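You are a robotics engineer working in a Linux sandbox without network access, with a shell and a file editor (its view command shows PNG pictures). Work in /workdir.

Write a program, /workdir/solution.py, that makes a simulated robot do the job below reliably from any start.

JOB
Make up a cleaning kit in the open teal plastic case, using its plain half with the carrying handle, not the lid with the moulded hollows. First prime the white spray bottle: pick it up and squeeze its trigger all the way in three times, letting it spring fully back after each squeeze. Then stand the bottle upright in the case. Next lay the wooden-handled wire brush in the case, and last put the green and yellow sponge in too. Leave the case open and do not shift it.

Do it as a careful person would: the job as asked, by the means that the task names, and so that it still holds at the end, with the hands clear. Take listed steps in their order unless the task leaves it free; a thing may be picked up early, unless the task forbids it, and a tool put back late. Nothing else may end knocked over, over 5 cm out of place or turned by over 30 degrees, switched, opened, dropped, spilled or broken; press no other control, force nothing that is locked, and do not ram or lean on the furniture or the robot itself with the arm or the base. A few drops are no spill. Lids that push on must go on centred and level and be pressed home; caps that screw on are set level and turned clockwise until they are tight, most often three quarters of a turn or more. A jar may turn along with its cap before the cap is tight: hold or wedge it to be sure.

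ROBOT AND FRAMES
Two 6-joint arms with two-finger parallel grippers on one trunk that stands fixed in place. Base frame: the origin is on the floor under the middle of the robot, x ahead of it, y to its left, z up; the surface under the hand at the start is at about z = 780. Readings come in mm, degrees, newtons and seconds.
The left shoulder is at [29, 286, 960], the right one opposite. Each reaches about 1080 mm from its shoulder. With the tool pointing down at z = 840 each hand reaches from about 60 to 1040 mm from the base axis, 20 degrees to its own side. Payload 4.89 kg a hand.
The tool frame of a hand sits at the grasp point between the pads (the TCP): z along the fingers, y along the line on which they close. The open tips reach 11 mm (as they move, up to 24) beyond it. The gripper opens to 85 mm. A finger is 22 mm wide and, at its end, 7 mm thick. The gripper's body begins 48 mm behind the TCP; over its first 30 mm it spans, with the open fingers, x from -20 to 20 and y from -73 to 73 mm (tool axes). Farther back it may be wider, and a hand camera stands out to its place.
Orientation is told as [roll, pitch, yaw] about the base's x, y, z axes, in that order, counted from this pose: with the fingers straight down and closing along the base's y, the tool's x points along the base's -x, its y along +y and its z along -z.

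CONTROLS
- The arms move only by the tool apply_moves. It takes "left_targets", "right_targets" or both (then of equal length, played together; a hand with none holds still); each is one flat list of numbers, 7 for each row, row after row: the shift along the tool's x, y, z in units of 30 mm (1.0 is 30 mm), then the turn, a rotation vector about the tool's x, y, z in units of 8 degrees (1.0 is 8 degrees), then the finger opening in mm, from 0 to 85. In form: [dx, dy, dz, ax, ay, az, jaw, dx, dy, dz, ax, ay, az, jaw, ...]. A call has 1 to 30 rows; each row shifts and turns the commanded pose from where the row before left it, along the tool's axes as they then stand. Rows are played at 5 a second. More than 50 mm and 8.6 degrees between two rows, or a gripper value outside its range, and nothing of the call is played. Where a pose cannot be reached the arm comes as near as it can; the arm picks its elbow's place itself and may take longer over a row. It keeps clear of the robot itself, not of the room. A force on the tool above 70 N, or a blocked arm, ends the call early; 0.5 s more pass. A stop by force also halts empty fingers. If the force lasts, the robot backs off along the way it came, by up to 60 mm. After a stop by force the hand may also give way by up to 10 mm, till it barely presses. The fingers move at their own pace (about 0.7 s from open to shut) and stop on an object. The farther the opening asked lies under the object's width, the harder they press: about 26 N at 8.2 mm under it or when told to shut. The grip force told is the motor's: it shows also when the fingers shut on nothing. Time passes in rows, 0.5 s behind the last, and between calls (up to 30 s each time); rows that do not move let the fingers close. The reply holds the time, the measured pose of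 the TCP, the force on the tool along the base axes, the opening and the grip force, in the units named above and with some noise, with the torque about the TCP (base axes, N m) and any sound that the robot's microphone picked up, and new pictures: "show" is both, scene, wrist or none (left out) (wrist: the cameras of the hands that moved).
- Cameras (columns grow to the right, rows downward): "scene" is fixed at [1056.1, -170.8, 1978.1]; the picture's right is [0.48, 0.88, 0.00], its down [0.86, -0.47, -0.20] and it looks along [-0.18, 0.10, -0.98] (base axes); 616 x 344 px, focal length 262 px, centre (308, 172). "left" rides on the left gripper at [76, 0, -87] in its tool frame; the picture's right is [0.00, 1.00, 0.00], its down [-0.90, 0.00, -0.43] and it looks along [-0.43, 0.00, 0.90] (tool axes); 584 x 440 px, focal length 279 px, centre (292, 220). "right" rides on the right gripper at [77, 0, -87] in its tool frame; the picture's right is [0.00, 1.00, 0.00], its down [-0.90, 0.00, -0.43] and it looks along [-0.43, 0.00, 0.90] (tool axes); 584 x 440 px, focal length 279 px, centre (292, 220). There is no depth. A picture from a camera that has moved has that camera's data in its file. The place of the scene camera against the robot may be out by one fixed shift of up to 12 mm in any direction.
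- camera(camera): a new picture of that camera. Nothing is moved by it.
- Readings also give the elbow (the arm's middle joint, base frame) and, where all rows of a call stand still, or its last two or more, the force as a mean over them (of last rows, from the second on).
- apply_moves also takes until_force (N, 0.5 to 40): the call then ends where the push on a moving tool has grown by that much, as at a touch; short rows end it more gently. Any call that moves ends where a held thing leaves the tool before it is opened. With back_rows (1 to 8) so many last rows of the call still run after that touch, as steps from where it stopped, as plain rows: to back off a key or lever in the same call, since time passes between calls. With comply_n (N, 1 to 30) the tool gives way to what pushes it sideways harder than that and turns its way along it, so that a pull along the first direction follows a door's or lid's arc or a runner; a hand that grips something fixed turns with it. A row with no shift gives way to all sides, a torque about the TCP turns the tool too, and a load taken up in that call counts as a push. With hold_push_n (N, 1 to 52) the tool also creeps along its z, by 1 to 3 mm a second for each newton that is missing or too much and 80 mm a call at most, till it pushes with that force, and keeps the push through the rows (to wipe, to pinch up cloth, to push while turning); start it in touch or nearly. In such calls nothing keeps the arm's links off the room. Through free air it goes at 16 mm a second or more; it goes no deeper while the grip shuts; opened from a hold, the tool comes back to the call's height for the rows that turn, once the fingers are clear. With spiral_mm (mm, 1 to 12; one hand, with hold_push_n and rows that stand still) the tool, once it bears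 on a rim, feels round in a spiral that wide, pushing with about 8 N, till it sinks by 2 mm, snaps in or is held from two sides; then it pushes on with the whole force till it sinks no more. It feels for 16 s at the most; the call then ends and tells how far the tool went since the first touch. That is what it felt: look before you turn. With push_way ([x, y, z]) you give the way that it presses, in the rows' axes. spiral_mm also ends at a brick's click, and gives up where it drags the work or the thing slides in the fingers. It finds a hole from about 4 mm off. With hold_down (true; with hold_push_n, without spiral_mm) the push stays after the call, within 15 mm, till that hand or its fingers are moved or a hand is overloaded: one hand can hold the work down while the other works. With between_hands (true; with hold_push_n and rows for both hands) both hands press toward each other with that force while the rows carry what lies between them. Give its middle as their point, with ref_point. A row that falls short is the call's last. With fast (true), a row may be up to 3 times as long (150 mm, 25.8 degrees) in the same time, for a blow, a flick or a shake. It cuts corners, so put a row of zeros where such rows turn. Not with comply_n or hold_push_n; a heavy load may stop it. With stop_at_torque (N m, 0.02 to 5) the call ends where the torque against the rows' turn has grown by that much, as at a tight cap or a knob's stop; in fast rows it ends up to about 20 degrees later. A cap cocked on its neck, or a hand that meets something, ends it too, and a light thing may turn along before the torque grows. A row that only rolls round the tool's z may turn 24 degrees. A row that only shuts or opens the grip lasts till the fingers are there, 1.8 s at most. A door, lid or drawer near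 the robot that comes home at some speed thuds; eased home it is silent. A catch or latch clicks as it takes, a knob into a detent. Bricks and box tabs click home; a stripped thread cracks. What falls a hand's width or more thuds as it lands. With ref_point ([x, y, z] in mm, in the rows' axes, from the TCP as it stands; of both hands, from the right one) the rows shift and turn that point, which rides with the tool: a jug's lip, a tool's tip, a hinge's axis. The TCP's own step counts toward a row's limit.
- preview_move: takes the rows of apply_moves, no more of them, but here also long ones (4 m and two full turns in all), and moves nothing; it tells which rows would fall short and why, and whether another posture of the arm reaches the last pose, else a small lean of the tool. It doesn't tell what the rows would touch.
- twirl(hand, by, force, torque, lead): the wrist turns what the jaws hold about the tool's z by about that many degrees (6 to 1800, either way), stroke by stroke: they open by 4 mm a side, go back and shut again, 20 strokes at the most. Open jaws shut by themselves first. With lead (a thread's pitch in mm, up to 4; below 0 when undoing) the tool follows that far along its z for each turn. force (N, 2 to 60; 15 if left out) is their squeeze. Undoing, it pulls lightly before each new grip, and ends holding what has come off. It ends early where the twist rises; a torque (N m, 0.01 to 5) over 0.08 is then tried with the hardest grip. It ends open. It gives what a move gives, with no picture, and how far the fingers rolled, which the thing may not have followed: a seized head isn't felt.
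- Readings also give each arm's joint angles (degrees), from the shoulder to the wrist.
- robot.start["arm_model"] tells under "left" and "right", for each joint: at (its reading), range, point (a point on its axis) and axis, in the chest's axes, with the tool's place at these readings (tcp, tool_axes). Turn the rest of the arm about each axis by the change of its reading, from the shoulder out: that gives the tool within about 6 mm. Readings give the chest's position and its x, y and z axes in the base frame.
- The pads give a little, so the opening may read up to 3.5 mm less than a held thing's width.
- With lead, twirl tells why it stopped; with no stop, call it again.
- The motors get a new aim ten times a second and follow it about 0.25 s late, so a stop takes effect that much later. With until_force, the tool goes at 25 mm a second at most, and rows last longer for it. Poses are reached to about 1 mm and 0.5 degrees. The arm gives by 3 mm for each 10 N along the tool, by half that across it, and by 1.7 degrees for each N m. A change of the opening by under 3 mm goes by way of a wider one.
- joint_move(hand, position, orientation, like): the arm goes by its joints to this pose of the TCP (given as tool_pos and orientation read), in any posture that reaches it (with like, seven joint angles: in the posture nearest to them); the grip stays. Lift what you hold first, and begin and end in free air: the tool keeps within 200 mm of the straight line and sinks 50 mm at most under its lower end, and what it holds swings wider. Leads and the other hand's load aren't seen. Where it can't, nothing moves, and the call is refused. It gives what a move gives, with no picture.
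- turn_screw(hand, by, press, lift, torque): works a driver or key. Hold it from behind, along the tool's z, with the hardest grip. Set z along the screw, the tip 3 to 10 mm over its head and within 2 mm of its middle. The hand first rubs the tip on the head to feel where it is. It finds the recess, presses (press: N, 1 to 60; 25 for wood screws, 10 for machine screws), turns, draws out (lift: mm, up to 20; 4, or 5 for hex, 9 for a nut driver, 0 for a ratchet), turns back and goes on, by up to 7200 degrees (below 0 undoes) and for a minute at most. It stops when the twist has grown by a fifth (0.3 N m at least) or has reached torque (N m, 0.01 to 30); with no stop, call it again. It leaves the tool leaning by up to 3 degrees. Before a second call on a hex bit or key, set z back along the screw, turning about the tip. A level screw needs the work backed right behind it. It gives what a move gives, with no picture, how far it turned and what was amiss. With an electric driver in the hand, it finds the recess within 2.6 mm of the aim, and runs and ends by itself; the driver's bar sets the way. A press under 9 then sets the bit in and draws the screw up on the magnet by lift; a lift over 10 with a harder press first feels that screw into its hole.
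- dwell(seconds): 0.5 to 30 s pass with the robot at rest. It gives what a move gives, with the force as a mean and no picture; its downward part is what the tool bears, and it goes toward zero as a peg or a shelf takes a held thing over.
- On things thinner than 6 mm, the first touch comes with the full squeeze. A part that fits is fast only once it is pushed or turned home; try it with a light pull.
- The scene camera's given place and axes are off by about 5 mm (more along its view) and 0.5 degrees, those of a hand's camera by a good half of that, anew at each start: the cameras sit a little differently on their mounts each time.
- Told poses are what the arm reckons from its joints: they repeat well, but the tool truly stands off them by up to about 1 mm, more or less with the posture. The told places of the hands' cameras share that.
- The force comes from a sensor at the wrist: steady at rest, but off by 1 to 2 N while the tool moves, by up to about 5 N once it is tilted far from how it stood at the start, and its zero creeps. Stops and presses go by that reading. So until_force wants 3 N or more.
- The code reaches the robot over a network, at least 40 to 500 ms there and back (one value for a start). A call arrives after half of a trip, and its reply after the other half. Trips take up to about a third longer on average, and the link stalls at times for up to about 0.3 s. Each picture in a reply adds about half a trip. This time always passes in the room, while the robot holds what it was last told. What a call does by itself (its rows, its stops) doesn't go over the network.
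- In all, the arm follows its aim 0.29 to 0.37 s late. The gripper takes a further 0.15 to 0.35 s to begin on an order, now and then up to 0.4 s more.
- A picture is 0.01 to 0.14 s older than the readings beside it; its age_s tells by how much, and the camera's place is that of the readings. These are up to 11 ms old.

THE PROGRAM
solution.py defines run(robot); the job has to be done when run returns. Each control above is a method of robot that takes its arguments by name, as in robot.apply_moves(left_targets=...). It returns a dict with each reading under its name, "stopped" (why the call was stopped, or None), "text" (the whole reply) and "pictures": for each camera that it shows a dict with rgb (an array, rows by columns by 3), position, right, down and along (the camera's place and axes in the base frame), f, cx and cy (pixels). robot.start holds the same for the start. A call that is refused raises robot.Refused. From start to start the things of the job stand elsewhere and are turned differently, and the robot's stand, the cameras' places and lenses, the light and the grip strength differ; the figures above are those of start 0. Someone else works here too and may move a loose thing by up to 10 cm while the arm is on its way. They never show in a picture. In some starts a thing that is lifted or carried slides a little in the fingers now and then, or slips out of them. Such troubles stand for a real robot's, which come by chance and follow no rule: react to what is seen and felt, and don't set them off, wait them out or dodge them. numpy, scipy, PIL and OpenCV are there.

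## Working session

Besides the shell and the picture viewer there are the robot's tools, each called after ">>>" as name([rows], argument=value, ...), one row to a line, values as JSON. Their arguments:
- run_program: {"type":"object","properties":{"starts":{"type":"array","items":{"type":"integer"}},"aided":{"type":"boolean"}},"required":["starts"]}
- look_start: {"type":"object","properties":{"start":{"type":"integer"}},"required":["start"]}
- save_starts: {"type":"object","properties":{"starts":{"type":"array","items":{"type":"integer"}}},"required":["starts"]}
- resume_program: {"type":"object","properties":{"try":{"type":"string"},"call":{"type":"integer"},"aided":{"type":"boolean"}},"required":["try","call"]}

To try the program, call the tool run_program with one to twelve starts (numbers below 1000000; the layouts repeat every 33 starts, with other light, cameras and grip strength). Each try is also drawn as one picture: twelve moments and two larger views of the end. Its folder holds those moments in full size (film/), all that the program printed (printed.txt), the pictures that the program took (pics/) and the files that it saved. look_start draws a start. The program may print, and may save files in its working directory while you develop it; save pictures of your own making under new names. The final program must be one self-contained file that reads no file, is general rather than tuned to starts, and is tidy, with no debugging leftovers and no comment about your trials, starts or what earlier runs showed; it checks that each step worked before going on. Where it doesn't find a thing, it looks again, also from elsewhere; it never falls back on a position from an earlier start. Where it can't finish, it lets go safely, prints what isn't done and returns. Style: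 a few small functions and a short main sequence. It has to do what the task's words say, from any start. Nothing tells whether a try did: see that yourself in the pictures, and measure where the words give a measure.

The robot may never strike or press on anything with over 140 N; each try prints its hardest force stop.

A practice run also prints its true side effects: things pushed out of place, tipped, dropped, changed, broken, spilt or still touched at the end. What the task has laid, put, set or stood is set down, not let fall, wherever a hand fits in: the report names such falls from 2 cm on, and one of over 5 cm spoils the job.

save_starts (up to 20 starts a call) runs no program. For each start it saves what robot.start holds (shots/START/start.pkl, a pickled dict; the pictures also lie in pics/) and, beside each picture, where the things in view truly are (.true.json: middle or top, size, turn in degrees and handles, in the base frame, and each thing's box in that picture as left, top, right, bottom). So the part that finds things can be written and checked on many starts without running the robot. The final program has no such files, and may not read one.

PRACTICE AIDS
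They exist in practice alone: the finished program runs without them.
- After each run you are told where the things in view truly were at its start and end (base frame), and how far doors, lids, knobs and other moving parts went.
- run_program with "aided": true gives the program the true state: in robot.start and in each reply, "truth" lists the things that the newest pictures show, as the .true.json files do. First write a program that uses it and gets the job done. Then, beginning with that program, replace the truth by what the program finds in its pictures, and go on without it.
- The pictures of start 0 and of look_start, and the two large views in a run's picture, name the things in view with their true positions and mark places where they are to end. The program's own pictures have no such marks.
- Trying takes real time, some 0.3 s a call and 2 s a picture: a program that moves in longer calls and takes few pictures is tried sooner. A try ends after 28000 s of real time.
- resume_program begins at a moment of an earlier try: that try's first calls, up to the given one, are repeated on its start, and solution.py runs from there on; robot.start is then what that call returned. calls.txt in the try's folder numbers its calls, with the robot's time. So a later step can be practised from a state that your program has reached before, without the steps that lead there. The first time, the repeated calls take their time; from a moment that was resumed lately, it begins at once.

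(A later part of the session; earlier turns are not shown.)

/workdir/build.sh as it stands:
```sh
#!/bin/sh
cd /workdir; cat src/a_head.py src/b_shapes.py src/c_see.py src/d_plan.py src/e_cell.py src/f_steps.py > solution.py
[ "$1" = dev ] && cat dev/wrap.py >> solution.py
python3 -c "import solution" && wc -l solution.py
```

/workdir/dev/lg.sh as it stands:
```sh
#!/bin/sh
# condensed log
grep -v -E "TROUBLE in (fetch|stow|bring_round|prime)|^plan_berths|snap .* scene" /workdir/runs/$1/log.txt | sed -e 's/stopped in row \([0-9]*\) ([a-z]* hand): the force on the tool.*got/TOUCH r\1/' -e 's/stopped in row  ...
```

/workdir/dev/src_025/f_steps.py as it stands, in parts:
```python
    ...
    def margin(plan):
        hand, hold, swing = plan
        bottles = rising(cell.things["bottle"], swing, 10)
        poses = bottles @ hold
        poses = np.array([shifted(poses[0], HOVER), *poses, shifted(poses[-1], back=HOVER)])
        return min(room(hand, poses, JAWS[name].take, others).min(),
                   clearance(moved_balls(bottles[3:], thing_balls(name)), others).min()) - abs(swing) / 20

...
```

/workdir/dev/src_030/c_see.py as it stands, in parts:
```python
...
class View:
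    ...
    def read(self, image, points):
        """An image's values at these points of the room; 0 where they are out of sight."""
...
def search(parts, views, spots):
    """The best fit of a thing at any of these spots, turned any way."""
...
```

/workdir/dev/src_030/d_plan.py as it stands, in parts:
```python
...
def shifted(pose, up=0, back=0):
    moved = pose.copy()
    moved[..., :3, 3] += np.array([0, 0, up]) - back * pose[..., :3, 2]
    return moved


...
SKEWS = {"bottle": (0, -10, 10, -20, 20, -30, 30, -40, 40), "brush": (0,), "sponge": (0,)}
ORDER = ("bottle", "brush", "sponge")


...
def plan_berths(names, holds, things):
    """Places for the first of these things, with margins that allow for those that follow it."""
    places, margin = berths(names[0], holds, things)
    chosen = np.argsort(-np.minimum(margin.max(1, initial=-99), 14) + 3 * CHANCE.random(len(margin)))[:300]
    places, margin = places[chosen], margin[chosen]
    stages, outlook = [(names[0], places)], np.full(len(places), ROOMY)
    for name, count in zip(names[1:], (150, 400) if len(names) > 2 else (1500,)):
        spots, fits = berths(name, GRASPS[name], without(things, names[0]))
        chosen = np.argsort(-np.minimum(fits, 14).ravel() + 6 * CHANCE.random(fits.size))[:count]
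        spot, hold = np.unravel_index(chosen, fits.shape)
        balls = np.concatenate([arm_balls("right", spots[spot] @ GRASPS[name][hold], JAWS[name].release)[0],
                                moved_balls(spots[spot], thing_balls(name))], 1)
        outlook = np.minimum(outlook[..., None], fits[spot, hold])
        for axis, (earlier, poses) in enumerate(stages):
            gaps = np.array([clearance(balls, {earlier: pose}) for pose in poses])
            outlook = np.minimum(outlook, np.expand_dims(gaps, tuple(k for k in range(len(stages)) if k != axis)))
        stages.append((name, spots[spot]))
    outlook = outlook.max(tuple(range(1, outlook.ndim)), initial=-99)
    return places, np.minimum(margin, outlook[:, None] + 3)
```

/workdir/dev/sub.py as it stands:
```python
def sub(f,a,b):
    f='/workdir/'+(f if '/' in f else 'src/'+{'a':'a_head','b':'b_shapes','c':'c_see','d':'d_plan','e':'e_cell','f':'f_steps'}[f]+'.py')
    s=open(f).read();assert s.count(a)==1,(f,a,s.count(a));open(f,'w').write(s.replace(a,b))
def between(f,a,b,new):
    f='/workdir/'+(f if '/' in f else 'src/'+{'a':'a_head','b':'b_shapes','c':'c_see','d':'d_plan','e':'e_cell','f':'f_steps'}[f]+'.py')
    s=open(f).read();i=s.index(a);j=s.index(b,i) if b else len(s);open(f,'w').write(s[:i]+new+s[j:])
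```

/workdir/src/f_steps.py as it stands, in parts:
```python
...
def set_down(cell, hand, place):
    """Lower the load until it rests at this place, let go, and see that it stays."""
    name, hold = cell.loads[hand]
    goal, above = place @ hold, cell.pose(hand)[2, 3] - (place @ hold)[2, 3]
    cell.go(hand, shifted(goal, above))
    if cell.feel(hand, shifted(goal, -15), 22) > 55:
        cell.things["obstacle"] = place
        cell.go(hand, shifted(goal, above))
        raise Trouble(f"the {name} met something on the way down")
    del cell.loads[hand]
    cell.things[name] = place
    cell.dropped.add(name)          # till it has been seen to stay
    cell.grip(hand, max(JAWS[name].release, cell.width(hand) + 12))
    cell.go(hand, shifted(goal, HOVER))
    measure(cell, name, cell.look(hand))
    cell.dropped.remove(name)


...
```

>>> run_program(starts=[172,169,170,171,173,174,175,176,177,178,179,180], aided=true)

```text
start 172: the program crashed; ended at 121 s after 46 calls; force stops 0; side effects: none; picture: runs/036_start172/film.png
truly, at the start (base frame, mm): spray bottle middle [874.0, 59.0, 915.0], turned 54.0 degrees; spray bottle trigger middle [853.0, 29.0, 1005.0], turned to -0.0 degrees (shut 0.0, open 20.0); teal tool case top [930.0, -344.0, 788.0], turned -95.0 degrees; wire brush middle [496.0, 146.0, 800.0], turned -47.0 degrees; sponge middle [728.0, 134.0, 796.0]; tool case middle [895.0, -343.0, 816.0], turned -92.0 degrees; tester test key middle [849.0, 286.0, 852.0], slid to -0.0 (shut 0.0, open 2.0); steel surface plate middle [417.0, 35.0, 786.0], turned -45.0 degrees
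truly, at the end (base frame, mm): spray bottle middle [911.0, -425.0, 923.0], turned 158.0 degrees; spray bottle trigger middle [945.0, -439.0, 1013.0], turned to -0.0 degrees (shut 0.0, open 20.0); teal tool case top [930.0, -344.0, 788.0], turned -95.0 degrees; wire brush middle [496.0, 146.0, 800.0], turned -47.0 degrees; sponge middle [728.0, 134.0, 796.0]; tool case middle [895.0, -343.0, 816.0], turned -92.0 degrees
truly, parts that move: spray bottle trigger turns from 0 (shut) to 20 (open) degrees: -0 at the start, -0 to -0 on the way, -0 at the end; tester test key slides from 0 (shut) to 2 (open) mm: -0 at the start, -0 to -0 on the way, -0 at the end; tester run key slides from 0 (shut) to 2 (open) mm: -0 at the start, -0 to -0 on the way, -0 at the end; tool case lid turns from 0 (shut) to 175 (open) degrees: 175 at the start, 175 to 175 on the way, 175 at the end; inner tool case latch turns from 0 (shut) to 100 (open) degrees: 17 at the start, 17 to 17 on the way, 17 at the end
STAGE bottle d [-38.  -8.   0.] yaw -5
Setback: the case is not where it was expected.
Traceback (most recent call last):
  File "solution.py", line 1266, in run
    try: _run(r)
         ~~~~^^^
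  File "solution.py", line 1155, in run
    pack(cell)
    ~~~~^^^^^^
  File "solution.py", line 1142, in pack
    fetch(cell, name)
    ~~~~~^^^^^^^^^^^^
  File "solution.py", line 1246, in g
    try: r = f(*a, **k)
             ~^^^^^^^^^
  File "solution.py", line 1005, in fetch
    places, fits = plan_berths(unpacked(cell), holds, cell.things)
                   ~~~~~~~~~~~^^^^^^^^^^^^^^^^^^^^^^^^^^^^^^^^^^^^
  File "solution.py", line 1246, in g
    try: r = f(*a, **k)
             ~^^^^^^^^^
  File "solution.py", line 501, in plan_berths
    outlook = np.minimum(outlook, np.expand_dims(gaps, tuple(k for k in range(len(stages)) if k != axis)))
ValueError: operands could not be broadcast together with shapes (0,1500) (0,)

start 169: the program ran to its end; ended at 282 s after 88 calls; force stops 0; side effects: none; picture: runs/036_start169/film.png
truly, at the start (base frame, mm): spray bottle middle [687.0, -52.0, 915.0], turned -72.0 degrees; spray bottle trigger middle [676.0, -17.0, 1005.0], turned to -0.0 degrees (shut 0.0, open 20.0); teal tool case top [1075.0, -369.0, 788.0], turned 42.0 degrees; wire brush middle [675.0, 350.0, 800.0], turned -129.0 degrees; sponge middle [799.0, 135.0, 796.0]; tool case middle [1100.0, -393.0, 816.0], turned 46.0 degrees; outer tool case latch middle [712.0, -192.0, 894.0], turned to 17.0 degrees (shut 0.0, open 100.0); steel surface plate middle [488.0, 36.0, 786.0], turned -45.0 degrees; tester test key middle [920.0, 287.0, 852.0], slid to -0.0 (shut 0.0, open 2.0); inner tool case latch middle [891.0, -9.0, 894.0], turned to 17.0 degrees (shut 0.0, open 100.0); tester run key middle [986.0, 220.0, 852.0], slid to -0.0 (shut 0.0, open 2.0)
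truly, at the end (base frame, mm): spray bottle middle [1094.0, -275.0, 923.0], turned -161.0 degrees; spray bottle trigger middle [1128.0, -263.0, 1013.0], turned to -0.0 degrees (shut 0.0, open 20.0); teal tool case top [1075.0, -369.0, 788.0], turned 42.0 degrees; wire brush middle [1089.0, -402.0, 808.0], turned -138.0 degrees; sponge middle [988.0, -397.0, 804.0]; tool case middle [1100.0, -393.0, 816.0], turned 46.0 degrees
truly, parts that move: spray bottle trigger turns from 0 (shut) to 20 (open) degrees: -0 at the start, -0 to -0 on the way, -0 at the end; outer tool case latch turns from 0 (shut) to 100 (open) degrees: 17 at the start, 17 to 17 on the way, 17 at the end; tester test key slides from 0 (shut) to 2 (open) mm: -0 at the start, -0 to -0 on the way, -0 at the end; inner tool case latch turns from 0 (shut) to 100 (open) degrees: 17 at the start, 17 to 17 on the way, 17 at the end; tester run key slides from 0 (shut) to 2 (open) mm: -0 at the start, -0 to -0 on the way, -0 at the end; tool case lid turns from 0 (shut) to 175 (open) degrees: 175 at the start, 175 to 175 on the way, 175 at the end; carton bottom flap turns from -100 (shut) to 30 (open) degrees: 0.1 at the start, 0.1 to 0.1 on the way, 0.1 at the end; carton top flap turns from -60 (shut) to 65 (open) degrees: 0 at the start, 0 to 0 on the way, 0 at the end
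STAGE bottle d [-9. 35.  0.] yaw 3
Setback: the case is not where it was expected.
The bottle is primed and the kit is packed.

start 170: the program ran to its end; ended at 319 s after 105 calls; force stops 0; side effects: none; picture: runs/036_start170/film.png
truly, at the start (base frame, mm): spray bottle middle [769.0, -12.0, 915.0], turned 54.0 degrees; spray bottle trigger middle [747.0, -41.0, 1005.0], turned to -0.0 degrees (shut 0.0, open 20.0); teal tool case top [945.0, -271.0, 788.0], turned -88.0 degrees; wire brush middle [554.0, 93.0, 800.0], turned -46.0 degrees; sponge middle [728.0, 134.0, 796.0]; tool case middle [911.0, -273.0, 816.0], turned -85.0 degrees; steel surface plate middle [417.0, 35.0, 786.0], turned -45.0 degrees
truly, at the end (base frame, mm): spray bottle middle [981.0, -331.0, 923.0], turned 170.0 degrees; spray bottle trigger middle [1017.0, -337.0, 1013.0], turned to -0.0 degrees (shut 0.0, open 20.0); teal tool case top [945.0, -271.0, 788.0], turned -88.0 degrees; wire brush middle [898.0, -266.0, 808.0], turned -93.0 degrees; sponge middle [981.0, -209.0, 804.0]; tool case middle [911.0, -274.0, 816.0], turned -85.0 degrees
truly, parts that move: spray bottle trigger turns from 0 (shut) to 20 (open) degrees: -0 at the start, -0 to -0 on the way, -0 at the end; tester run key slides from 0 (shut) to 2 (open) mm: -0 at the start, -0 to -0 on the way, -0 at the end; tester test key slides from 0 (shut) to 2 (open) mm: -0 at the start, -0 to -0 on the way, -0 at the end; tool case lid turns from 0 (shut) to 175 (open) degrees: 175 at the start, 175 to 175 on the way, 175 at the end; inner tool case latch turns from 0 (shut) to 100 (open) degrees: 17 at the start, 17 to 17 on the way, 17 at the end; outer tool case latch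 turns from 0 (shut) to 100 (open) degrees: 17 at the start, 17 to 17 on the way, 17 at the end
STAGE bottle d [ 11. -52.   0.] yaw 2
Setback: the bottle met something on the way down.
The bottle is primed and the kit is packed.

start 171: the program ran to its end; ended at 357 s after 116 calls; force stops 0; side effects: none; picture: runs/036_start171/film.png
truly, at the start (base frame, mm): spray bottle middle [694.0, -105.0, 915.0], turned 52.0 degrees; spray bottle trigger middle [671.0, -134.0, 1005.0], turned to -0.0 degrees (shut 0.0, open 20.0); teal tool case top [892.0, -324.0, 788.0], turned -68.0 degrees; wire brush middle [788.0, 394.0, 801.0], turned -146.0 degrees; sponge middle [764.0, 99.0, 796.0]; tool case middle [861.0, -339.0, 816.0], turned -64.0 degrees; steel surface plate middle [453.0, 0.0, 786.0], turned -45.0 degrees; tester test key middle [885.0, 251.0, 852.0], slid to -0.0 (shut 0.0, open 2.0)
truly, at the end (base frame, mm): spray bottle middle [886.0, -241.0, 923.0], turned 131.0 degrees; spray bottle trigger middle [910.0, -269.0, 1013.0], turned to -0.0 degrees (shut 0.0, open 20.0); teal tool case top [892.0, -324.0, 788.0], turned -68.0 degrees; wire brush middle [858.0, -350.0, 808.0], turned -64.0 degrees; sponge middle [949.0, -365.0, 804.0]; tool case middle [861.0, -339.0, 816.0], turned -64.0 degrees
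truly, parts that move: spray bottle trigger turns from 0 (shut) to 20 (open) degrees: -0 at the start, -0 to -0 on the way, -0 at the end; tester test key slides from 0 (shut) to 2 (open) mm: -0 at the start, -0 to -0 on the way, -0 at the end; tester run key slides from 0 (shut) to 2 (open) mm: -0 at the start, -0 to -0 on the way, -0 at the end; tool case lid turns from 0 (shut) to 175 (open) degrees: 175 at the start, 175 to 175 on the way, 175 at the end; outer tool case latch turns from 0 (shut) to 100 (open) degrees: 17 at the start, 17 to 17 on the way, 17 at the end; inner tool case latch turns from 0 (shut) to 100 (open) degrees: 17 at the start, 17 to 17 on the way, 17 at the end; grinder switch slides from 0 (shut) to 12 (open) mm: 0 at the start, 0 to 0 on the way, 0 at the end; grinder collet turns from 0 (shut) to 360 (open) degrees: 0 at the start, 0 to 0 on the way, 0 at the end
STAGE bottle d [-57.  50.   0.] yaw 4
Setback: the bottle met something on the way down.
Setback: the fingers met something on the way down to the brush.
The bottle is primed and the kit is packed.

start 173: the program ran to its end; ended at 215 s after 80 calls; force stops 0; side effects: none; picture: runs/036_start173/film.png
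truly, at the start (base frame, mm): spray bottle middle [1074.0, 92.0, 915.0], turned 164.0 degrees; teal tool case top [992.0, -401.0, 788.0], turned -152.0 degrees; wire brush middle [564.0, 150.0, 800.0], turned 168.0 degrees; sponge middle [764.0, 99.0, 796.0]; tool case middle [974.0, -371.0, 816.0], turned -149.0 degrees; steel surface plate middle [453.0, 0.0, 786.0], turned -45.0 degrees; tester test key middle [885.0, 251.0, 852.0], slid to -0.0 (shut 0.0, open 2.0)
truly, at the end (base frame, mm): spray bottle middle [1035.0, -312.0, 923.0], turned -149.0 degrees; teal tool case top [992.0, -401.0, 788.0], turned -152.0 degrees; wire brush middle [1012.0, -419.0, 808.0], turned -141.0 degrees; sponge middle [964.0, -444.0, 840.0]; tool case middle [974.0, -371.0, 816.0], turned -149.0 degrees
truly, parts that move: tester test key slides from 0 (shut) to 2 (open) mm: -0 at the start, -0 to -0 on the way, -0 at the end; tester run key slides from 0 (shut) to 2 (open) mm: -0 at the start, -0 to -0 on the way, -0 at the end; grinder collet turns from 0 (shut) to 360 (open) degrees: 0 at the start, 0 to 0 on the way, 0 at the end; tool case lid turns from 0 (shut) to 175 (open) degrees: 175 at the start, 175 to 175 on the way, 175 at the end; carton bottom flap turns from -100 (shut) to 30 (open) degrees: 0.1 at the start, 0.1 to 0.1 on the way, 0.1 at the end; carton top flap turns from -60 (shut) to 65 (open) degrees: 0 at the start, 0 to 0 on the way, 0 at the end; inner tool case latch turns from 0 (shut) to 100 (open) degrees: 17 at the start, 17 to 17 on the way, 17 at the end; outer tool case latch turns from 0 (shut) to 100 (open) degrees: 17 at the start, 17 to 17 on the way, 17 at the end
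STAGE sponge d [ 67. -24.   0.] yaw 3
Setback: the case is not where it was expected.
The bottle is primed and the kit is packed.

start 174: the program ran to its end; ended at 341 s after 115 calls; force stops 0; side effects: none; picture: runs/036_start174/film.png
truly, at the start (base frame, mm): spray bottle middle [1039.0, 175.0, 915.0], turned 107.0 degrees; teal tool case top [920.0, -367.0, 788.0], turned 146.0 degrees; wire brush middle [607.0, 354.0, 800.0], turned -128.0 degrees; sponge middle [764.0, 170.0, 796.0]; tool case middle [938.0, -337.0, 816.0], turned 149.0 degrees; steel surface plate middle [453.0, 71.0, 786.0], turned -45.0 degrees; tester test key middle [885.0, 322.0, 852.0], slid to -0.0 (shut 0.0, open 2.0); tool case lid middle [798.0, -568.0, 816.0], turned to 175.0 degrees (shut 0.0, open 175.0); tester run key middle [951.0, 255.0, 852.0], slid to -0.0 (shut 0.0, open 2.0)
truly, at the end (base frame, mm): spray bottle middle [969.0, -445.0, 923.0], turned 150.0 degrees; spray bottle trigger middle [1001.0, -463.0, 1013.0], turned to -0.0 degrees (shut 0.0, open 20.0); teal tool case top [920.0, -367.0, 788.0], turned 146.0 degrees; wire brush middle [940.0, -334.0, 808.0], turned 149.0 degrees; sponge middle [849.0, -369.0, 804.0]; tool case middle [938.0, -337.0, 816.0], turned 149.0 degrees; inner tool case latch middle [613.0, -629.0, 894.0], turned to 17.0 degrees (shut 0.0, open 100.0)
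truly, parts that move: tester test key slides from 0 (shut) to 2 (open) mm: -0 at the start, -0 to -0 on the way, -0 at the end; tool case lid turns from 0 (shut) to 175 (open) degrees: 175 at the start, 175 to 175 on the way, 175 at the end; tester run key slides from 0 (shut) to 2 (open) mm: -0 at the start, -0 to -0 on the way, -0 at the end; spray bottle trigger turns from 0 (shut) to 20 (open) degrees: -0 at the start, -0 to -0 on the way, -0 at the end; inner tool case latch turns from 0 (shut) to 100 (open) degrees: 17 at the start, 17 to 17 on the way, 17 at the end; grinder collet turns from 0 (shut) to 360 (open) degrees: 0 at the start, 0 to 0 on the way, 0 at the end; grinder switch slides from 0 (shut) to 12 (open) mm: 0 at the start, 0 to 0 on the way, 0 at the end; outer tool case latch turns from 0 (shut) to 100 (open) degrees: 17 at the start, 17 to 17 on the way, 17 at the end
STAGE sponge d [-98.   9.   0.] yaw 3
Setback: the sponge met something on the way down.
The bottle is primed and the kit is packed.

start 175: the program ran to its end; ended at 372 s after 120 calls; force stops 0; side effects: none; picture: runs/036_start175/film.png
truly, at the start (base frame, mm): spray bottle middle [604.0, -15.0, 915.0], turned 135.0 degrees; spray bottle trigger middle [630.0, -41.0, 1005.0], turned to -0.0 degrees (shut 0.0, open 20.0); teal tool case top [954.0, -406.0, 788.0], turned -9.0 degrees; wire brush middle [581.0, 219.0, 800.0], turned 73.0 degrees; sponge middle [728.0, 134.0, 796.0]; tool case middle [950.0, -440.0, 816.0], turned -5.0 degrees; steel surface plate middle [417.0, 35.0, 786.0], turned -45.0 degrees; tester test key middle [849.0, 286.0, 852.0], slid to -0.0 (shut 0.0, open 2.0); outer tool case latch middle [862.0, -13.0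, 894.0], turned to 17.0 degrees (shut 0.0, open 100.0); tester run key middle [916.0, 220.0, 852.0], slid to -0.0 (shut 0.0, open 2.0)
truly, at the end (base frame, mm): spray bottle middle [1021.0, -374.0, 923.0], turned -170.0 degrees; teal tool case top [954.0, -406.0, 788.0], turned -9.0 degrees; wire brush middle [944.0, -444.0, 808.0], turned 175.0 degrees; sponge middle [888.0, -364.0, 804.0]; tool case middle [950.0, -440.0, 816.0], turned -5.0 degrees
truly, parts that move: spray bottle trigger turns from 0 (shut) to 20 (open) degrees: -0 at the start, -0 to -0 on the way, -0 at the end; tester test key slides from 0 (shut) to 2 (open) mm: -0 at the start, -0 to -0 on the way, -0 at the end; outer tool case latch turns from 0 (shut) to 100 (open) degrees: 17 at the start, 17 to 17 on the way, 17 at the end; tester run key slides from 0 (shut) to 2 (open) mm: -0 at the start, -0 to -0 on the way, -0 at the end; tool case lid turns from 0 (shut) to 175 (open) degrees: 175 at the start, 175 to 175 on the way, 175 at the end; inner tool case latch turns from 0 (shut) to 100 (open) degrees: 17 at the start, 17 to 17 on the way, 17 at the end; carton end flap turns from -70 (shut) to 40 (open) degrees: -0.1 at the start, -0.1 to -0.1 on the way, -0.1 at the end; carton bottom flap turns from -100 (shut) to 30 (open) degrees: 0.1 at the start, 0.1 to 0.1 on the way, 0.1 at the end
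STAGE bottle d [-49.  60.   0.] yaw -8
Setback: the bottle met something on the way down.
Setback: no room to get the brush into the case.
Setback: the fingers met something on the way down to the brush.
The bottle is primed and the kit is packed.

start 176: the program ran to its end; ended at 267 s after 90 calls; force stops 0; side effects: none; picture: runs/036_start176/film.png
truly, at the start (base frame, mm): spray bottle middle [781.0, -85.0, 915.0], turned 136.0 degrees; spray bottle trigger middle [807.0, -111.0, 1005.0], turned to -0.0 degrees (shut 0.0, open 20.0); teal tool case top [926.0, -330.0, 788.0], turned 128.0 degrees; wire brush middle [648.0, 300.0, 800.0], turned -96.0 degrees; sponge middle [728.0, 134.0, 796.0]; tool case middle [953.0, -307.0, 816.0], turned 131.0 degrees; inner tool case latch middle [553.0, -484.0, 894.0], turned to 17.0 degrees (shut 0.0, open 100.0); steel surface plate middle [417.0, 35.0, 786.0], turned -45.0 degrees; tester test key middle [849.0, 286.0, 852.0], slid to -0.0 (shut 0.0, open 2.0)
truly, at the end (base frame, mm): spray bottle middle [965.0, -426.0, 923.0], turned 131.0 degrees; teal tool case top [926.0, -330.0, 788.0], turned 128.0 degrees; wire brush middle [960.0, -307.0, 808.0], turned 131.0 degrees; sponge middle [890.0, -241.0, 840.0]; tool case middle [953.0, -307.0, 816.0], turned 131.0 degrees; inner tool case latch middle [553.0, -484.0, 894.0], turned to 17.0 degrees (shut 0.0, open 100.0)
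truly, parts that move: spray bottle trigger turns from 0 (shut) to 20 (open) degrees: -0 at the start, -0 to -0 on the way, -0 at the end; inner tool case latch turns from 0 (shut) to 100 (open) degrees: 17 at the start, 17 to 17 on the way, 17 at the end; tester test key slides from 0 (shut) to 2 (open) mm: -0 at the start, -0 to -0 on the way, -0 at the end; tool case lid turns from 0 (shut) to 175 (open) degrees: 175 at the start, 175 to 175 on the way, 175 at the end; tester run key slides from 0 (shut) to 2 (open) mm: -0 at the start, -0 to -0 on the way, -0 at the end; outer tool case latch turns from 0 (shut) to 100 (open) degrees: 17 at the start, 17 to 17 on the way, 17 at the end
Setback: the bottle is no longer between the fingers.
STAGE sponge d [25. 63.  0.] yaw -3
Setback: the case is not where it was expected.
The bottle is primed and the kit is packed.

start 177: the program ran to its end; ended at 328 s after 122 calls; force stops 0; side effects: none; picture: runs/036_start177/film.png
truly, at the start (base frame, mm): spray bottle middle [653.0, -59.0, 915.0], turned 103.0 degrees; spray bottle trigger middle [660.0, -95.0, 1005.0], turned to -0.0 degrees (shut 0.0, open 20.0); teal tool case top [918.0, -389.0, 788.0], turned -135.0 degrees; wire brush middle [693.0, 379.0, 800.0], turned -125.0 degrees; sponge middle [728.0, 135.0, 796.0]; tool case middle [892.0, -366.0, 816.0], turned -132.0 degrees; steel surface plate middle [417.0, 36.0, 786.0], turned -45.0 degrees
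truly, at the end (base frame, mm): spray bottle middle [1003.0, -351.0, 923.0], turned -148.0 degrees; spray bottle trigger middle [1034.0, -332.0, 1013.0], turned to -0.0 degrees (shut 0.0, open 20.0); teal tool case top [918.0, -389.0, 788.0], turned -135.0 degrees; wire brush middle [888.0, -365.0, 808.0], turned -133.0 degrees; sponge middle [900.0, -455.0, 804.0]; tool case middle [892.0, -366.0, 816.0], turned -132.0 degrees
truly, parts that move: spray bottle trigger turns from 0 (shut) to 20 (open) degrees: -0 at the start, -0 to -0 on the way, -0 at the end; tester run key slides from 0 (shut) to 2 (open) mm: -0 at the start, -0 to -0 on the way, -0 at the end; tester test key slides from 0 (shut) to 2 (open) mm: -0 at the start, -0 to -0 on the way, -0 at the end; tool case lid turns from 0 (shut) to 175 (open) degrees: 175 at the start, 175 to 175 on the way, 175 at the end; outer tool case latch turns from 0 (shut) to 100 (open) degrees: 17 at the start, 17 to 17 on the way, 17 at the end; carton end flap turns from -70 (shut) to 40 (open) degrees: -0.1 at the start, -0.1 to -0.1 on the way, -0.1 at the end; carton bottom flap turns from -100 (shut) to 30 (open) degrees: 0.1 at the start, 0.1 to 0.1 on the way, 0.1 at the end; inner tool case latch turns from 0 (shut) to 100 (open) degrees: 17 at the start, 17 to 17 on the way, 17 at the end
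Setback: the fingers met something on the way down to the brush.
STAGE sponge d [-86. -48.   0.] yaw -0
Setback: the sponge met something on the way down.
The bottle is primed and the kit is packed.

start 178: the program ran to its end; ended at 260 s after 87 calls; force stops 0; side effects: none; picture: runs/036_start178/film.png
truly, at the start (base frame, mm): spray bottle middle [635.0, 0.0, 915.0], turned -180.0 degrees; spray bottle trigger middle [671.0, 0.0, 1005.0], turned to -0.0 degrees (shut 0.0, open 20.0); teal tool case top [851.0, -249.0, 788.0], turned -112.0 degrees; wire brush middle [589.0, 238.0, 800.0], turned 50.0 degrees; sponge middle [728.0, 134.0, 796.0]; tool case middle [819.0, -237.0, 816.0], turned -109.0 degrees; tester test key middle [849.0, 286.0, 852.0], slid to -0.0 (shut 0.0, open 2.0); tester run key middle [916.0, 220.0, 852.0], slid to -0.0 (shut 0.0, open 2.0); steel surface plate middle [417.0, 35.0, 786.0], turned -45.0 degrees
truly, at the end (base frame, mm): spray bottle middle [906.0, -179.0, 923.0], turned -124.0 degrees; spray bottle trigger middle [927.0, -149.0, 1013.0], turned to -0.0 degrees (shut 0.0, open 20.0); teal tool case top [851.0, -249.0, 788.0], turned -112.0 degrees; wire brush middle [812.0, -250.0, 808.0], turned 71.0 degrees; sponge middle [867.0, -317.0, 804.0]; tool case middle [819.0, -237.0, 816.0], turned -109.0 degrees
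truly, parts that move: spray bottle trigger turns from 0 (shut) to 20 (open) degrees: -0 at the start, -0 to -0 on the way, -0 at the end; tester test key slides from 0 (shut) to 2 (open) mm: -0 at the start, -0 to -0 on the way, -0 at the end; tester run key slides from 0 (shut) to 2 (open) mm: -0 at the start, -0 to -0 on the way, -0 at the end; tool case lid turns from 0 (shut) to 175 (open) degrees: 175 at the start, 175 to 175 on the way, 175 at the end; outer tool case latch turns from 0 (shut) to 100 (open) degrees: 17 at the start, 17 to 17 on the way, 17 at the end; inner tool case latch turns from 0 (shut) to 100 (open) degrees: 17 at the start, 17 to 17 on the way, 17 at the end
STAGE brush d [-34. -69.   0.] yaw 2
Setback: the case is not where it was expected.
The bottle is primed and the kit is packed.

start 179: the program ran to its end; ended at 246 s after 91 calls; force stops 0; side effects: none; picture: runs/036_start179/film.png
truly, at the start (base frame, mm): spray bottle middle [803.0, -74.0, 915.0], turned -137.0 degrees; spray bottle trigger middle [830.0, -49.0, 1005.0], turned to -0.0 degrees (shut 0.0, open 20.0); teal tool case top [954.0, -391.0, 788.0], turned 138.0 degrees; wire brush middle [556.0, 237.0, 800.0], turned -157.0 degrees; sponge middle [728.0, 135.0, 796.0]; tool case middle [976.0, -364.0, 816.0], turned 141.0 degrees; inner tool case latch middle [615.0, -609.0, 894.0], turned to 17.0 degrees (shut 0.0, open 100.0); steel surface plate middle [417.0, 36.0, 786.0], turned -45.0 degrees; tool case lid middle [806.0, -574.0, 816.0], turned to 175.0 degrees (shut 0.0, open 175.0)
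truly, at the end (base frame, mm): spray bottle middle [1016.0, -462.0, 923.0], turned -143.0 degrees; spray bottle trigger middle [1046.0, -440.0, 1013.0], turned to -0.0 degrees (shut 0.0, open 20.0); teal tool case top [954.0, -391.0, 788.0], turned 138.0 degrees; wire brush middle [989.0, -355.0, 808.0], turned 150.0 degrees; sponge middle [909.0, -401.0, 804.0]; tool case middle [976.0, -364.0, 816.0], turned 141.0 degrees; inner tool case latch middle [615.0, -609.0, 894.0], turned to 17.0 degrees (shut 0.0, open 100.0)
truly, parts that move: spray bottle trigger turns from 0 (shut) to 20 (open) degrees: -0 at the start, -0 to -0 on the way, -0 at the end; inner tool case latch turns from 0 (shut) to 100 (open) degrees: 17 at the start, 17 to 17 on the way, 17 at the end; tool case lid turns from 0 (shut) to 175 (open) degrees: 175 at the start, 175 to 175 on the way, 175 at the end; tester run key slides from 0 (shut) to 2 (open) mm: -0 at the start, -0 to -0 on the way, -0 at the end; tester test key slides from 0 (shut) to 2 (open) mm: -0 at the start, -0 to -0 on the way, -0 at the end; outer tool case latch turns from 0 (shut) to 100 (open) degrees: 17 at the start, 17 to 17 on the way, 17 at the end; carton end flap turns from -70 (shut) to 40 (open) degrees: -0.1 at the start, -0.1 to -0.1 on the way, -0.1 at the end; carton bottom flap turns from -100 (shut) to 30 (open) degrees: 0.1 at the start, 0.1 to 0.1 on the way, 0.1 at the end
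STAGE brush d [11. 66.  0.] yaw 5
Setback: the brush met something on the way down.
The bottle is primed and the kit is packed.

start 180: the program ran to its end; ended at 339 s after 106 calls; force stops 0; side effects: none; picture: runs/036_start180/film.png
truly, at the start (base frame, mm): spray bottle middle [814.0, 99.0, 915.0], turned -11.0 degrees; spray bottle trigger middle [779.0, 107.0, 1005.0], turned to -0.0 degrees (shut 0.0, open 20.0); teal tool case top [902.0, -271.0, 788.0], turned -36.0 degrees; wire brush middle [511.0, 224.0, 800.0], turned -40.0 degrees; sponge middle [693.0, 170.0, 796.0]; tool case middle [883.0, -300.0, 816.0], turned -33.0 degrees; tester test key middle [814.0, 322.0, 852.0], slid to -0.0 (shut 0.0, open 2.0); tester run key middle [880.0, 256.0, 852.0], slid to -0.0 (shut 0.0, open 2.0); steel surface plate middle [382.0, 71.0, 786.0], turned -45.0 degrees
truly, at the end (base frame, mm): spray bottle middle [855.0, -183.0, 923.0], turned 147.0 degrees; spray bottle trigger middle [886.0, -203.0, 1013.0], turned to -0.0 degrees (shut 0.0, open 20.0); teal tool case top [902.0, -271.0, 788.0], turned -36.0 degrees; wire brush middle [880.0, -298.0, 808.0], turned -41.0 degrees; sponge middle [970.0, -274.0, 804.0]; tool case middle [883.0, -300.0, 816.0], turned -33.0 degrees
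truly, parts that move: spray bottle trigger turns from 0 (shut) to 20 (open) degrees: -0 at the start, -0 to -0 on the way, -0 at the end; tester test key slides from 0 (shut) to 2 (open) mm: -0 at the start, -0 to -0 on the way, -0 at the end; tester run key slides from 0 (shut) to 2 (open) mm: -0 at the start, -0 to -0 on the way, -0 at the end; outer tool case latch turns from 0 (shut) to 100 (open) degrees: 17 at the start, 17 to 17 on the way, 17 at the end; tool case lid turns from 0 (shut) to 175 (open) degrees: 175 at the start, 175 to 175 on the way, 175 at the end; inner tool case latch turns from 0 (shut) to 100 (open) degrees: 17 at the start, 17 to 17 on the way, 17 at the end
STAGE bottle d [-22.  31.   0.] yaw -6
Setback: the bottle met something on the way down.
The bottle is primed and the kit is packed.
```

```bash
cd /workdir; for r in 173 176; do echo == $r; dev/lg.sh 036_start$r | sed -n '/STAGE/,$p' | grep -v -E "^ #.* n[0-9]+ " | head -16; done; for r in 171 175 177; do echo == $r;  dev/lg.sh 036_start$r | grep -B7 -A0 "TROUBLE in take_hold"; dev/lg.sh 036_start$r | grep -A22 "TROUBLE in take_hold" | grep TRUTH; done; echo; dev/lg.sh 036_start175 | grep -B12 -A3 "no room" | head -40; echo; grep -h -A7 "^follow_case" runs/036*/log.txt | grep "fit case" | cut -c1-150
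```

```text
== 173
STAGE sponge d [ 67 -24 0.] yaw 3
set_down right
 #65 t187.1 r n17g [963,-447,849,63,10] F[-0.1,0.0,0.9] w85.3/51.6 g5.2 TOUCH r11
 #66 t188.7 r n9g [964,-447,847,63,10] F[-0.1,0.2,2.3] w85.3/51.6 g5.7 TOUCH r4
 TRUTH sponge [764 99 796.] -> [ 964 -444 840.] yaw None tilt None
 #69 snap 14 right
 fit sponge q0.99 a11290 at [ 970 -431 788.] -117 moved [-15.1 -1.6 0 ] -0.0 ERR [ 14.4 0.3 -36 ] yaw -0.6 pitch -0.0 tt None
inspect_case
 #72 snap 15 right
 fit case q0.74 a69094 at [1052 -502 780.] -150 moved [ 48.1 -56.7 0 ] -2.9 ERR [0.4 1.2 0 ] yaw -0.6 pitch -0.0 tt 0
TROUBLE in inspect_case the case is not where it was expected
let_go
survey
 #75 snap 16 left
 #76 snap 17 right
 fit case q0.73 a73068 at [1057 -499 780.] -149 moved [ 0 -0 0.] 0.0 ERR [-5.7 1.6 0 ] yaw -0.1 pitch -0.0 tt 0
== 176
STAGE sponge d [25 63 0.] yaw -3
set_down right
 #75 t240.1 r n17g [890,-241,849,38,0] F[0.6,0.4,0.8] w85.1/51.8 g5.4 TOUCH r11
 #76 t241.6 r n9g [890,-241,848,37,0] F[-0.2,0.8,1.3] w85.1/52.5 g5.9 TOUCH r4
 TRUTH sponge [728 134 796.] -> [ 890 -241 840.] yaw None tilt None
 #79 snap 19 right
 fit sponge q0.95 a11190 at [ 894 -238 788.] 38 moved [5 0.3 0 ] -0.0 ERR [ 5.2 0.3 -36 ] yaw 0.1 pitch -0.0 tt None
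inspect_case
 #82 snap 20 right
 fit case q0.78 a67283 at [ 842 -403 780.] 130 moved [-38.9 57.6 0 ] 2.7 ERR [ 0.6 -4.7 -0 ] yaw -0.7 pitch -0.0 tt 0
TROUBLE in inspect_case the case is not where it was expected
let_go
survey
 #85 snap 21 left
 #86 snap 22 right
 fit case q0.75 a75612 at [ 832 -402 780.] 130 moved [ 0 -0 0.] 0.0 ERR [7.1 2.7 0 ] yaw -1.0 pitch -0.0 tt 0
== 171
 #59 t189.6 l n30 [756,387,920,-136,19] F[-1.6,-0.3,-0.5] w54.4/85.3 g0.2 
 #60 t191.2 l n5 [776,382,903,-144,20] F[-1.1,0.5,-0.9] w54.4/85.3 g0.1 
 #61 snap 16 left
 fit brush q0.98 a11566 at [790 395 780.] -146 moved [-1.1 -3.3 0 ] -1.7 ERR [-2.3 0.2 -1 ] yaw -0.1 pitch -0.0 tt 0
 #62 t192.6 l n2 [776,385,903,-146,20] F[-1.4,0.6,-1.4] w54.4/85.3 g0.1 
 #63 t197.0 l n14g [775,384,825,-146,20] F[-1.4,0.7,0.9] w54.4/85.3 g0.4 TOUCH r13
 #64 t198.2 l n3g [775,384,825,-146,20] F[-0.9,0.7,0.9] w54.4/85.3 g0.1 TOUCH r3
TROUBLE in take_hold the fingers met something on the way down to the brush
 TRUTH wire brush [788 394 801.] -> [728 319 800.] yaw -154.0 tilt 0
== 175
 #65 t206.3 l n7 [429,480,1200,0,0] F[0.5,0.0,-0.2] w85.1/85.1 g0.2 
 #66 t212.8 r n28 [588,240,906,-107,10] F[0.2,0.5,0.7] w85.1/54.3 g0.0 
 #67 snap 20 right
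 fit brush q0.99 a13927 at [580 218 780.] 73 moved [-3.1 3 0 ] 0.4 ERR [-1.7 0.6 0 ] yaw 0.4 pitch -0.0 tt 0
 #68 t214.4 r n2 [586,237,903,-107,10] F[0.3,1.4,0.4] w85.1/54.3 g0.1 
 #69 t218.6 r n14g [586,238,837,-107,10] F[0.6,0.9,1.6] w85.1/54.3 g0.2 TOUCH r11
 #70 t220.0 r n5g [586,238,837,-107,10] F[0.0,1.0,1.7] w85.1/54.3 g0.1 TOUCH r3
TROUBLE in take_hold the fingers met something on the way down to the brush
 TRUTH wire brush [581 219 800.] -> [531 147 800.] yaw 72.0 tilt 0
== 177
 #32 t103.8 r n30 [679,357,908,-123,-30] F[-0.8,-0.4,0.8] w85.2/54.3 g0.1 
 #33 t104.9 r n2 [681,365,903,-124,-30] F[-0.3,-0.7,1.0] w85.2/54.3 g0.0 
 #34 snap 11 right
 fit brush q0.93 a13213 at [697 386 780.] -125 moved [-4 2.2 0 ] -0.9 ERR [-8.5 -0.9 0 ] yaw -0.2 pitch -0.0 tt 0
 #35 t106.3 r n2 [684,368,903,-125,-30] F[-0.4,-0.2,0.9] w85.2/54.3 g0.0 
 #36 t110.8 r n14g [684,368,826,-125,-30] F[-0.5,-0.3,2.2] w85.2/54.3 g0.3 TOUCH r13
 #37 t112.2 r n3g [684,368,826,-125,-30] F[-0.8,0.1,1.9] w85.2/54.3 g0.1 TOUCH r3
TROUBLE in take_hold the fingers met something on the way down to the brush
 TRUTH wire brush [693 379 800.] -> [612 326 800.] yaw -115.0 tilt 1


  fit case q0.93 a42277 at [1062. -246.  780.] -84 moved [-65.1  -4.5   0. ] -1.3 ERR [-15.1   1.7  -0. ] yaw 0.6 pitch -0.0 truetilt 0
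  fit case q0.85 a44192 at [ 995. -270.  780.] -65 moved [74.4 29.2  0. ] -4.6 ERR [-3.4 -0.3  0. ] yaw -0.5 pitch -0.0 truetilt 0
  fit case q0.59 a22730 at [ 853. -459.  780.] 148 moved [-74.8 -38.6   0. ] -4.6 ERR [ 9.5 -2.6  0. ] yaw -1.1 pitch -0.0 truetilt 0
  fit case q0.84 a37887 at [ 965. -292.  780.] -5 moved [ 46.6 -47.8   0. ] 8.0 ERR [ 2.3 -2.   0. ] yaw 0.2 pitch -0.0 truetilt 0
  fit case q0.68 a44036 at [ 982. -468.  780.] -133 moved [-80.4  16.9   0. ] 0.0 ERR [ 15.4 -15.5   0. ] yaw -1.3 pitch -0.0 truetilt 0
  fit case q0.75 a39025 at [ 885. -485.  780.] 142 moved [-23.5  61.5   0. ] -4.6 ERR [-5.8  0.6 -0. ] yaw 0.6 pitch -0.0 truetilt 0
  fit case q0.82 a44301 at [ 968. -175.  780.] -33 moved [27.6 -6.5  0. ] 5.9 ERR [ 3.4 -0.2  0. ] yaw -0.3 pitch -0.0 truetilt 0
```

```bash
cd /workdir; python3 - <<'E'
import glob,re,collections
D=collections.defaultdict(list)
for f in sorted(glob.glob('runs/0[123]*/log.txt')):
    if f[5:8]<'013': continue
    L=open(f).read().split('\n'); name=None
    for i,l in enumerate(L):
        if l.startswith('take_hold'): name=l.split()[2]
        if l.startswith('set_down'):
            z=[]
            for m in L[i+1:i+6]:
                g=re.search(r' n\d+(g?) \[(.*?)\]',m)
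                if g: z.append((g[1],int(g[2].split(',')[2])))
            if len(z)>1 and z[1][0]:
                last=[v for g,v in z[1:3] if g][-1]; drop=z[0][1]-last
                exp=90 if any(k.startswith('stow') for k in L[max(0,i-8):i]) else None
                if exp and not any('STAGE' in k for k in L[max(0,i-4):i]): D[name].append(exp-drop)
for n in D: print(n,sorted(D[n]))
E
python3 - <<'E'
import cv2,glob,numpy as np
ims=[]
for r in (173,176,172):
    f=sorted(glob.glob(f'/workdir/runs/036_start{r}/pics/*right.png'))[-1]
    im=cv2.imread(f)[::-1,::-1].copy();cv2.putText(im,str(r),(5,20),0,.6,(0,255,255),2);ims.append(im)
cv2.imwrite('/workdir/view/a.png',np.hstack(ims))
E
```

```text
bottle [-4, -3, -3, -2, -2, -2, -2, -2, -1, -1, -1, -1, -1, -1, -1, -1, -1, -1, -1, -1, -1, -1, -1, 0, 0, 0, 0, 1, 1, 1, 1, 1, 1, 1, 1, 1, 1, 1, 1, 1, 2, 2, 2, 2, 3, 4, 4, 4, 7, 9, 10, 11, 16, 16, 40]
brush [-7, -3, -2, -2, -2, -1, -1, -1, -1, -1, 0, 0, 0, 0, 0, 0, 0, 0, 0, 0, 0, 0, 0, 0, 0, 0, 0, 0, 1, 1, 1, 1, 1, 1, 1, 1, 1, 1, 1, 1, 1, 1, 2, 2, 2, 3, 5, 8, 9, 28, 30, 39, 39, 39, 39, 40, 40, 40, 41]
sponge [-2, 0, 0, 1, 1, 1, 1, 2, 2, 2, 2, 2, 2, 2, 2, 2, 2, 2, 2, 2, 2, 2, 2, 2, 2, 2, 2, 2, 2, 2, 2, 3, 3, 3, 3, 3, 3, 3, 3, 3, 3, 3, 3, 3, 4, 4, 4, 4, 4]
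```

View /workdir/view/a.png

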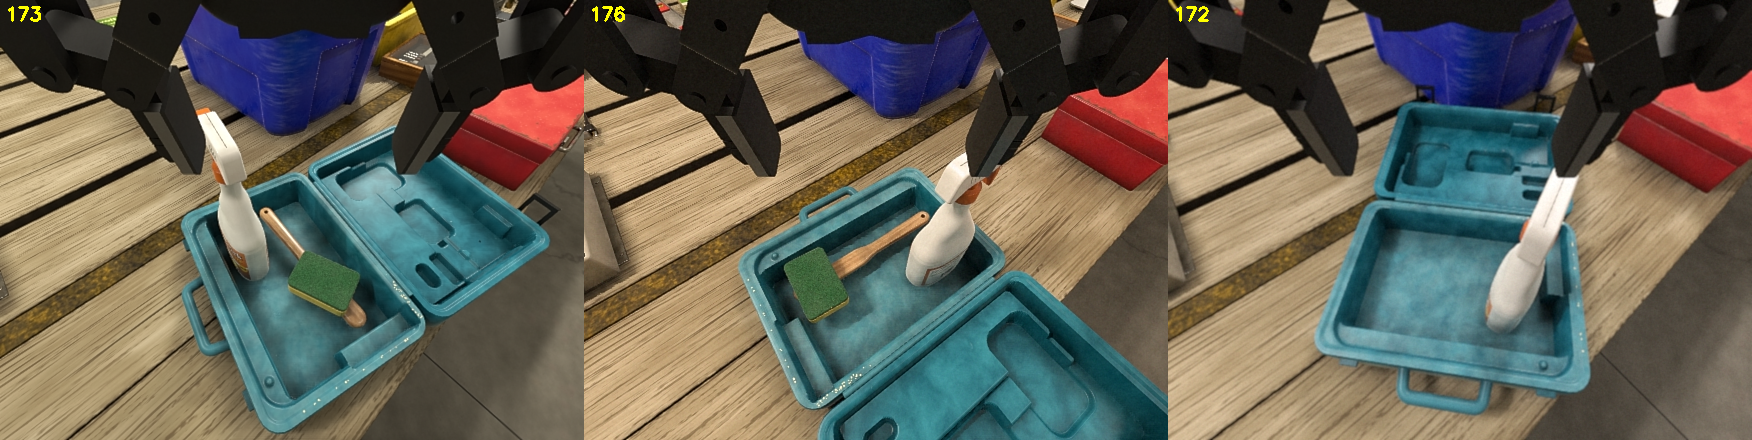

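```bash
cd /workdir; grep -B14 -A12 "no room" runs/036_start175/log.txt | grep -v "^   #" | cut -c1-170 | head -50; cd dev; python3 - <<'E'
from sub import *
sub('d', '''        chosen = np.argsort(-np.minimum(fits, 14).ravel()''', '''        if not (len(places) and len(spots)):
            return places[:0], margin[:0]
        chosen = np.argsort(-np.minimum(fits, 14).ravel()''')
sub('d', '''ORDER = ("bottle", "brush", "sponge")
''', '''SAG = {"bottle": 40, "brush": 40, "sponge": 28}     # how much lower a thing may hang once it has slid in the fingers
ORDER = ("bottle", "brush", "sponge")
''')
sub('f', '''shifted(goal, -15), 22) > 55:''', '''shifted(goal, -15), 22) > 15 + SAG[name]:''')
E
cd ..; ./build.sh; cat dev/t_mock.py | head -70
```

```text
  TRUTH spray bottle [ 696. -297.  915.] -> [1021. -374.  923.] yaw -170.0 tilt 0
  fit bottle q0.70 a5886 at [1017. -374.  788.] 10 moved [-0.1  2.   0. ] -0.4 ERR [-0.6  1.1  0. ] yaw -0.5 pitch -0.0 truetilt 0
inspect_case
  fit case q0.92 a74903 at [ 964. -292.  780.] -5 moved [0. 0. 0.] 0.0 ERR [ 1.3 -1.9  0. ] yaw -0.0 pitch -0.0 truetilt 0
  fit bottle q0.75 a4951 at [1015. -374.  788.] 11 moved [-2.  -0.1  0. ] 1.3 ERR [-2.6  1.   0. ] yaw 0.8 pitch -0.0 truetilt 0
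fetch brush
plan_berths
  margin 11.7 cpu 4.7
bring_round brush
TROUBLE in fetch no room to get the brush into the case
let_go
survey
  fit case q0.86 a67589 at [ 965. -291.  780.] -5 moved [-2. -0.  0.] -0.0 ERR [ 1.8 -1.3  0. ] yaw 0.0 pitch -0.0 truetilt 0
inspect_case
  fit case q0.92 a76003 at [ 964. -292.  780.] -5 moved [-1. -1.  0.] -0.0 ERR [ 0.8 -2.3  0. ] yaw 0.0 pitch -0.0 truetilt 0
1165 solution.py
# whole job without physics: planning only
import json,os
V=os.environ.get('V')
exec(open('/workdir/dev/t_fall.py').read().split("if __name__")[0])
def layout(s):
    T={}
    for c in('left','right','scene'):T.update(_tposes(json.load(open(f'/workdir/shots/{s}/pics/000_{c}.true.json'))['things']))
    th={n:p[0] for n,p in T.items()};th['tester']=frame(th['sponge'][:3,3]+[200,164,0],45);return th
class Mock(Cell):
    def __init__(s,n,jit=0):
        st=pickle.load(open(f'/workdir/shots/{n}/start.pkl','rb'));s.readings=dict(st);s.P={h:Cell.pose(s,h) for h in SIDE}
        s.jaw={h:85. for h in SIDE};s.things=layout(n);s.loads={};s.failed_holds={n:[] for n in ORDER};s.looks=dict(LOOKS);s.lookouts=cycle(LOOKOUTS);s.packed,s.dropped,s.squeezes=set(),set(),0
        s.overview=[View(p) for p in st['pictures'].values()];s.log=[];s.rows=0
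    def pose(s,h):return s.P[h]
    def width(s,h):return max(s.jaw[h],{'bottle':24,'brush':22,'sponge':52}[s.loads[h][0]]) if h in s.loads else s.jaw[h]
    def look(s,c):return None
    def play(s,h,poses,jaws,**k):
        s.jaw[h]=np.broadcast_to(jaws,len(poses))[-1];s.P[h]=poses[-1];s.rows+=len(poses);return True
    def feel(s,h,goal,slack):
        s.P[h]=shifted(goal,15) if slack==22 else goal;return 0
    def travel(s,h,goal,jaw=None):
        t=time.time();f=s.follow
        def rec(hand,poses,j=None):
            M=s.way_room(h,poses,min(s.width(h),jaw or 85));e=M[[0,-1]].min();far=np.linalg.norm(poses[:,None,:3,3]-poses[[0,-1],:3,3],axis=2).min(1)>110;m=M[far].min(initial=20)
            top=poses[:,2,3].max()-poses[[0,-1],2,3].min()
            if m<8 or time.time()-t>2 or (h in s.loads and top>130):s.log.append(f"{h[0]}{s.loads[h][0][:2] if h in s.loads else ''}:m{m:.0f}/e{e:.0f},up{top:.0f},{time.time()-t:.0f}s")
            if V and h in s.loads:print(s.loads[h][0],hand_pose_of(h,poses[[0,len(poses)//4,len(poses)//2,3*len(poses)//4,-1]]).round().astype(int).tolist(),round(m))
            f(hand,poses,j)
        s.follow=rec
        try:Cell.travel(s,h,goal,jaw)
        finally:del s.follow
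def measure(*a):pass
def straighten(*a):pass
def squeeze(c):c.squeezes+=1
def inspect_case(c):
    middle = apply(c.things["case"], [FLOOR])[0];bearing = heading(middle - shoulder("right"));away = frame(yaw=bearing)[:2, 0]
    poses = tool([(*(middle[:2] - gap * away), 1170, bearing, gap / 10) for gap in range(80, 481, 40)])
    c.travel("right", poses[np.argmax(room("right", poses, 85, c.things) >= ROOMY)], 85)
def survey(c):
    lookout = dict(zip(SIDE, next(c.lookouts)))
    for hand in sorted(SIDE, key=lambda hand: SIDE[hand] * c.pose(hand)[1, 3]):c.travel(hand, tool(lookout[hand]), 85)
    inspect_case(c)
def take_hold(cell, hand, name, hold, skew=0):
    cell.park(OTHER[hand]);cell.travel(hand, shifted(cell.things[name] @ frame(yaw=skew) @ hold, HOVER), JAWS[name].take)
    cell.P[hand]=cell.things[name] @ frame(yaw=skew) @ hold;cell.jaw[hand]=JAWS[name].grip
    cell.log.append(f'{hand[0].upper()}{name[:2]}'+(f'~{skew}' if skew else '')+f"({room(hand,cell.P[hand][None],JAWS[name].take,without(cell.things,name))[0]:.0f})")
_sd=set_down
def set_down(cell,hand,place):
    name,hold=cell.loads[hand];cell.log.append(f"v({min(room(hand,(place@hold)[None],JAWS[name].release,cell.things)[0],clearance(moved_balls(place,thing_balls(name)),cell.things)):.0f})");_sd(cell,hand,place)
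def make(n):
    c=Mock(n%33)
    if n>=33:
        rng=np.random.default_rng(n)
        for name in ORDER:
            for _ in range(50):
                a=rng.uniform(0,360);P=frame(rng.uniform(30,100)*frame(yaw=a)[:3,0])@c.things[name]@frame(yaw=rng.uniform(-30,30))
                on=np.max([v.sample('wood',apply(P,[[0,0,0],[30,30,0],[-30,-30,0]])) for v in c.overview],0).max()>0
                if on and clearance(moved_balls(P,thing_balls(name)),without(c.things,name))>8:c.things[name]=P;break
    return c
def sim(c,tag):
    t=time.time()
    for k in range(4):
        try:
            if k:let_go(c)
            pack(c);r='ok';break
        except Trouble as e:r='FAIL';c.log.append('!'+str(e)[:22])
    print(tag,r,f'{time.time()-t:.0f}s',*c.log,flush=True)
if __name__=='__main__':
    for n in map(int,sys.argv[1:]):sim(make(n),n)
```

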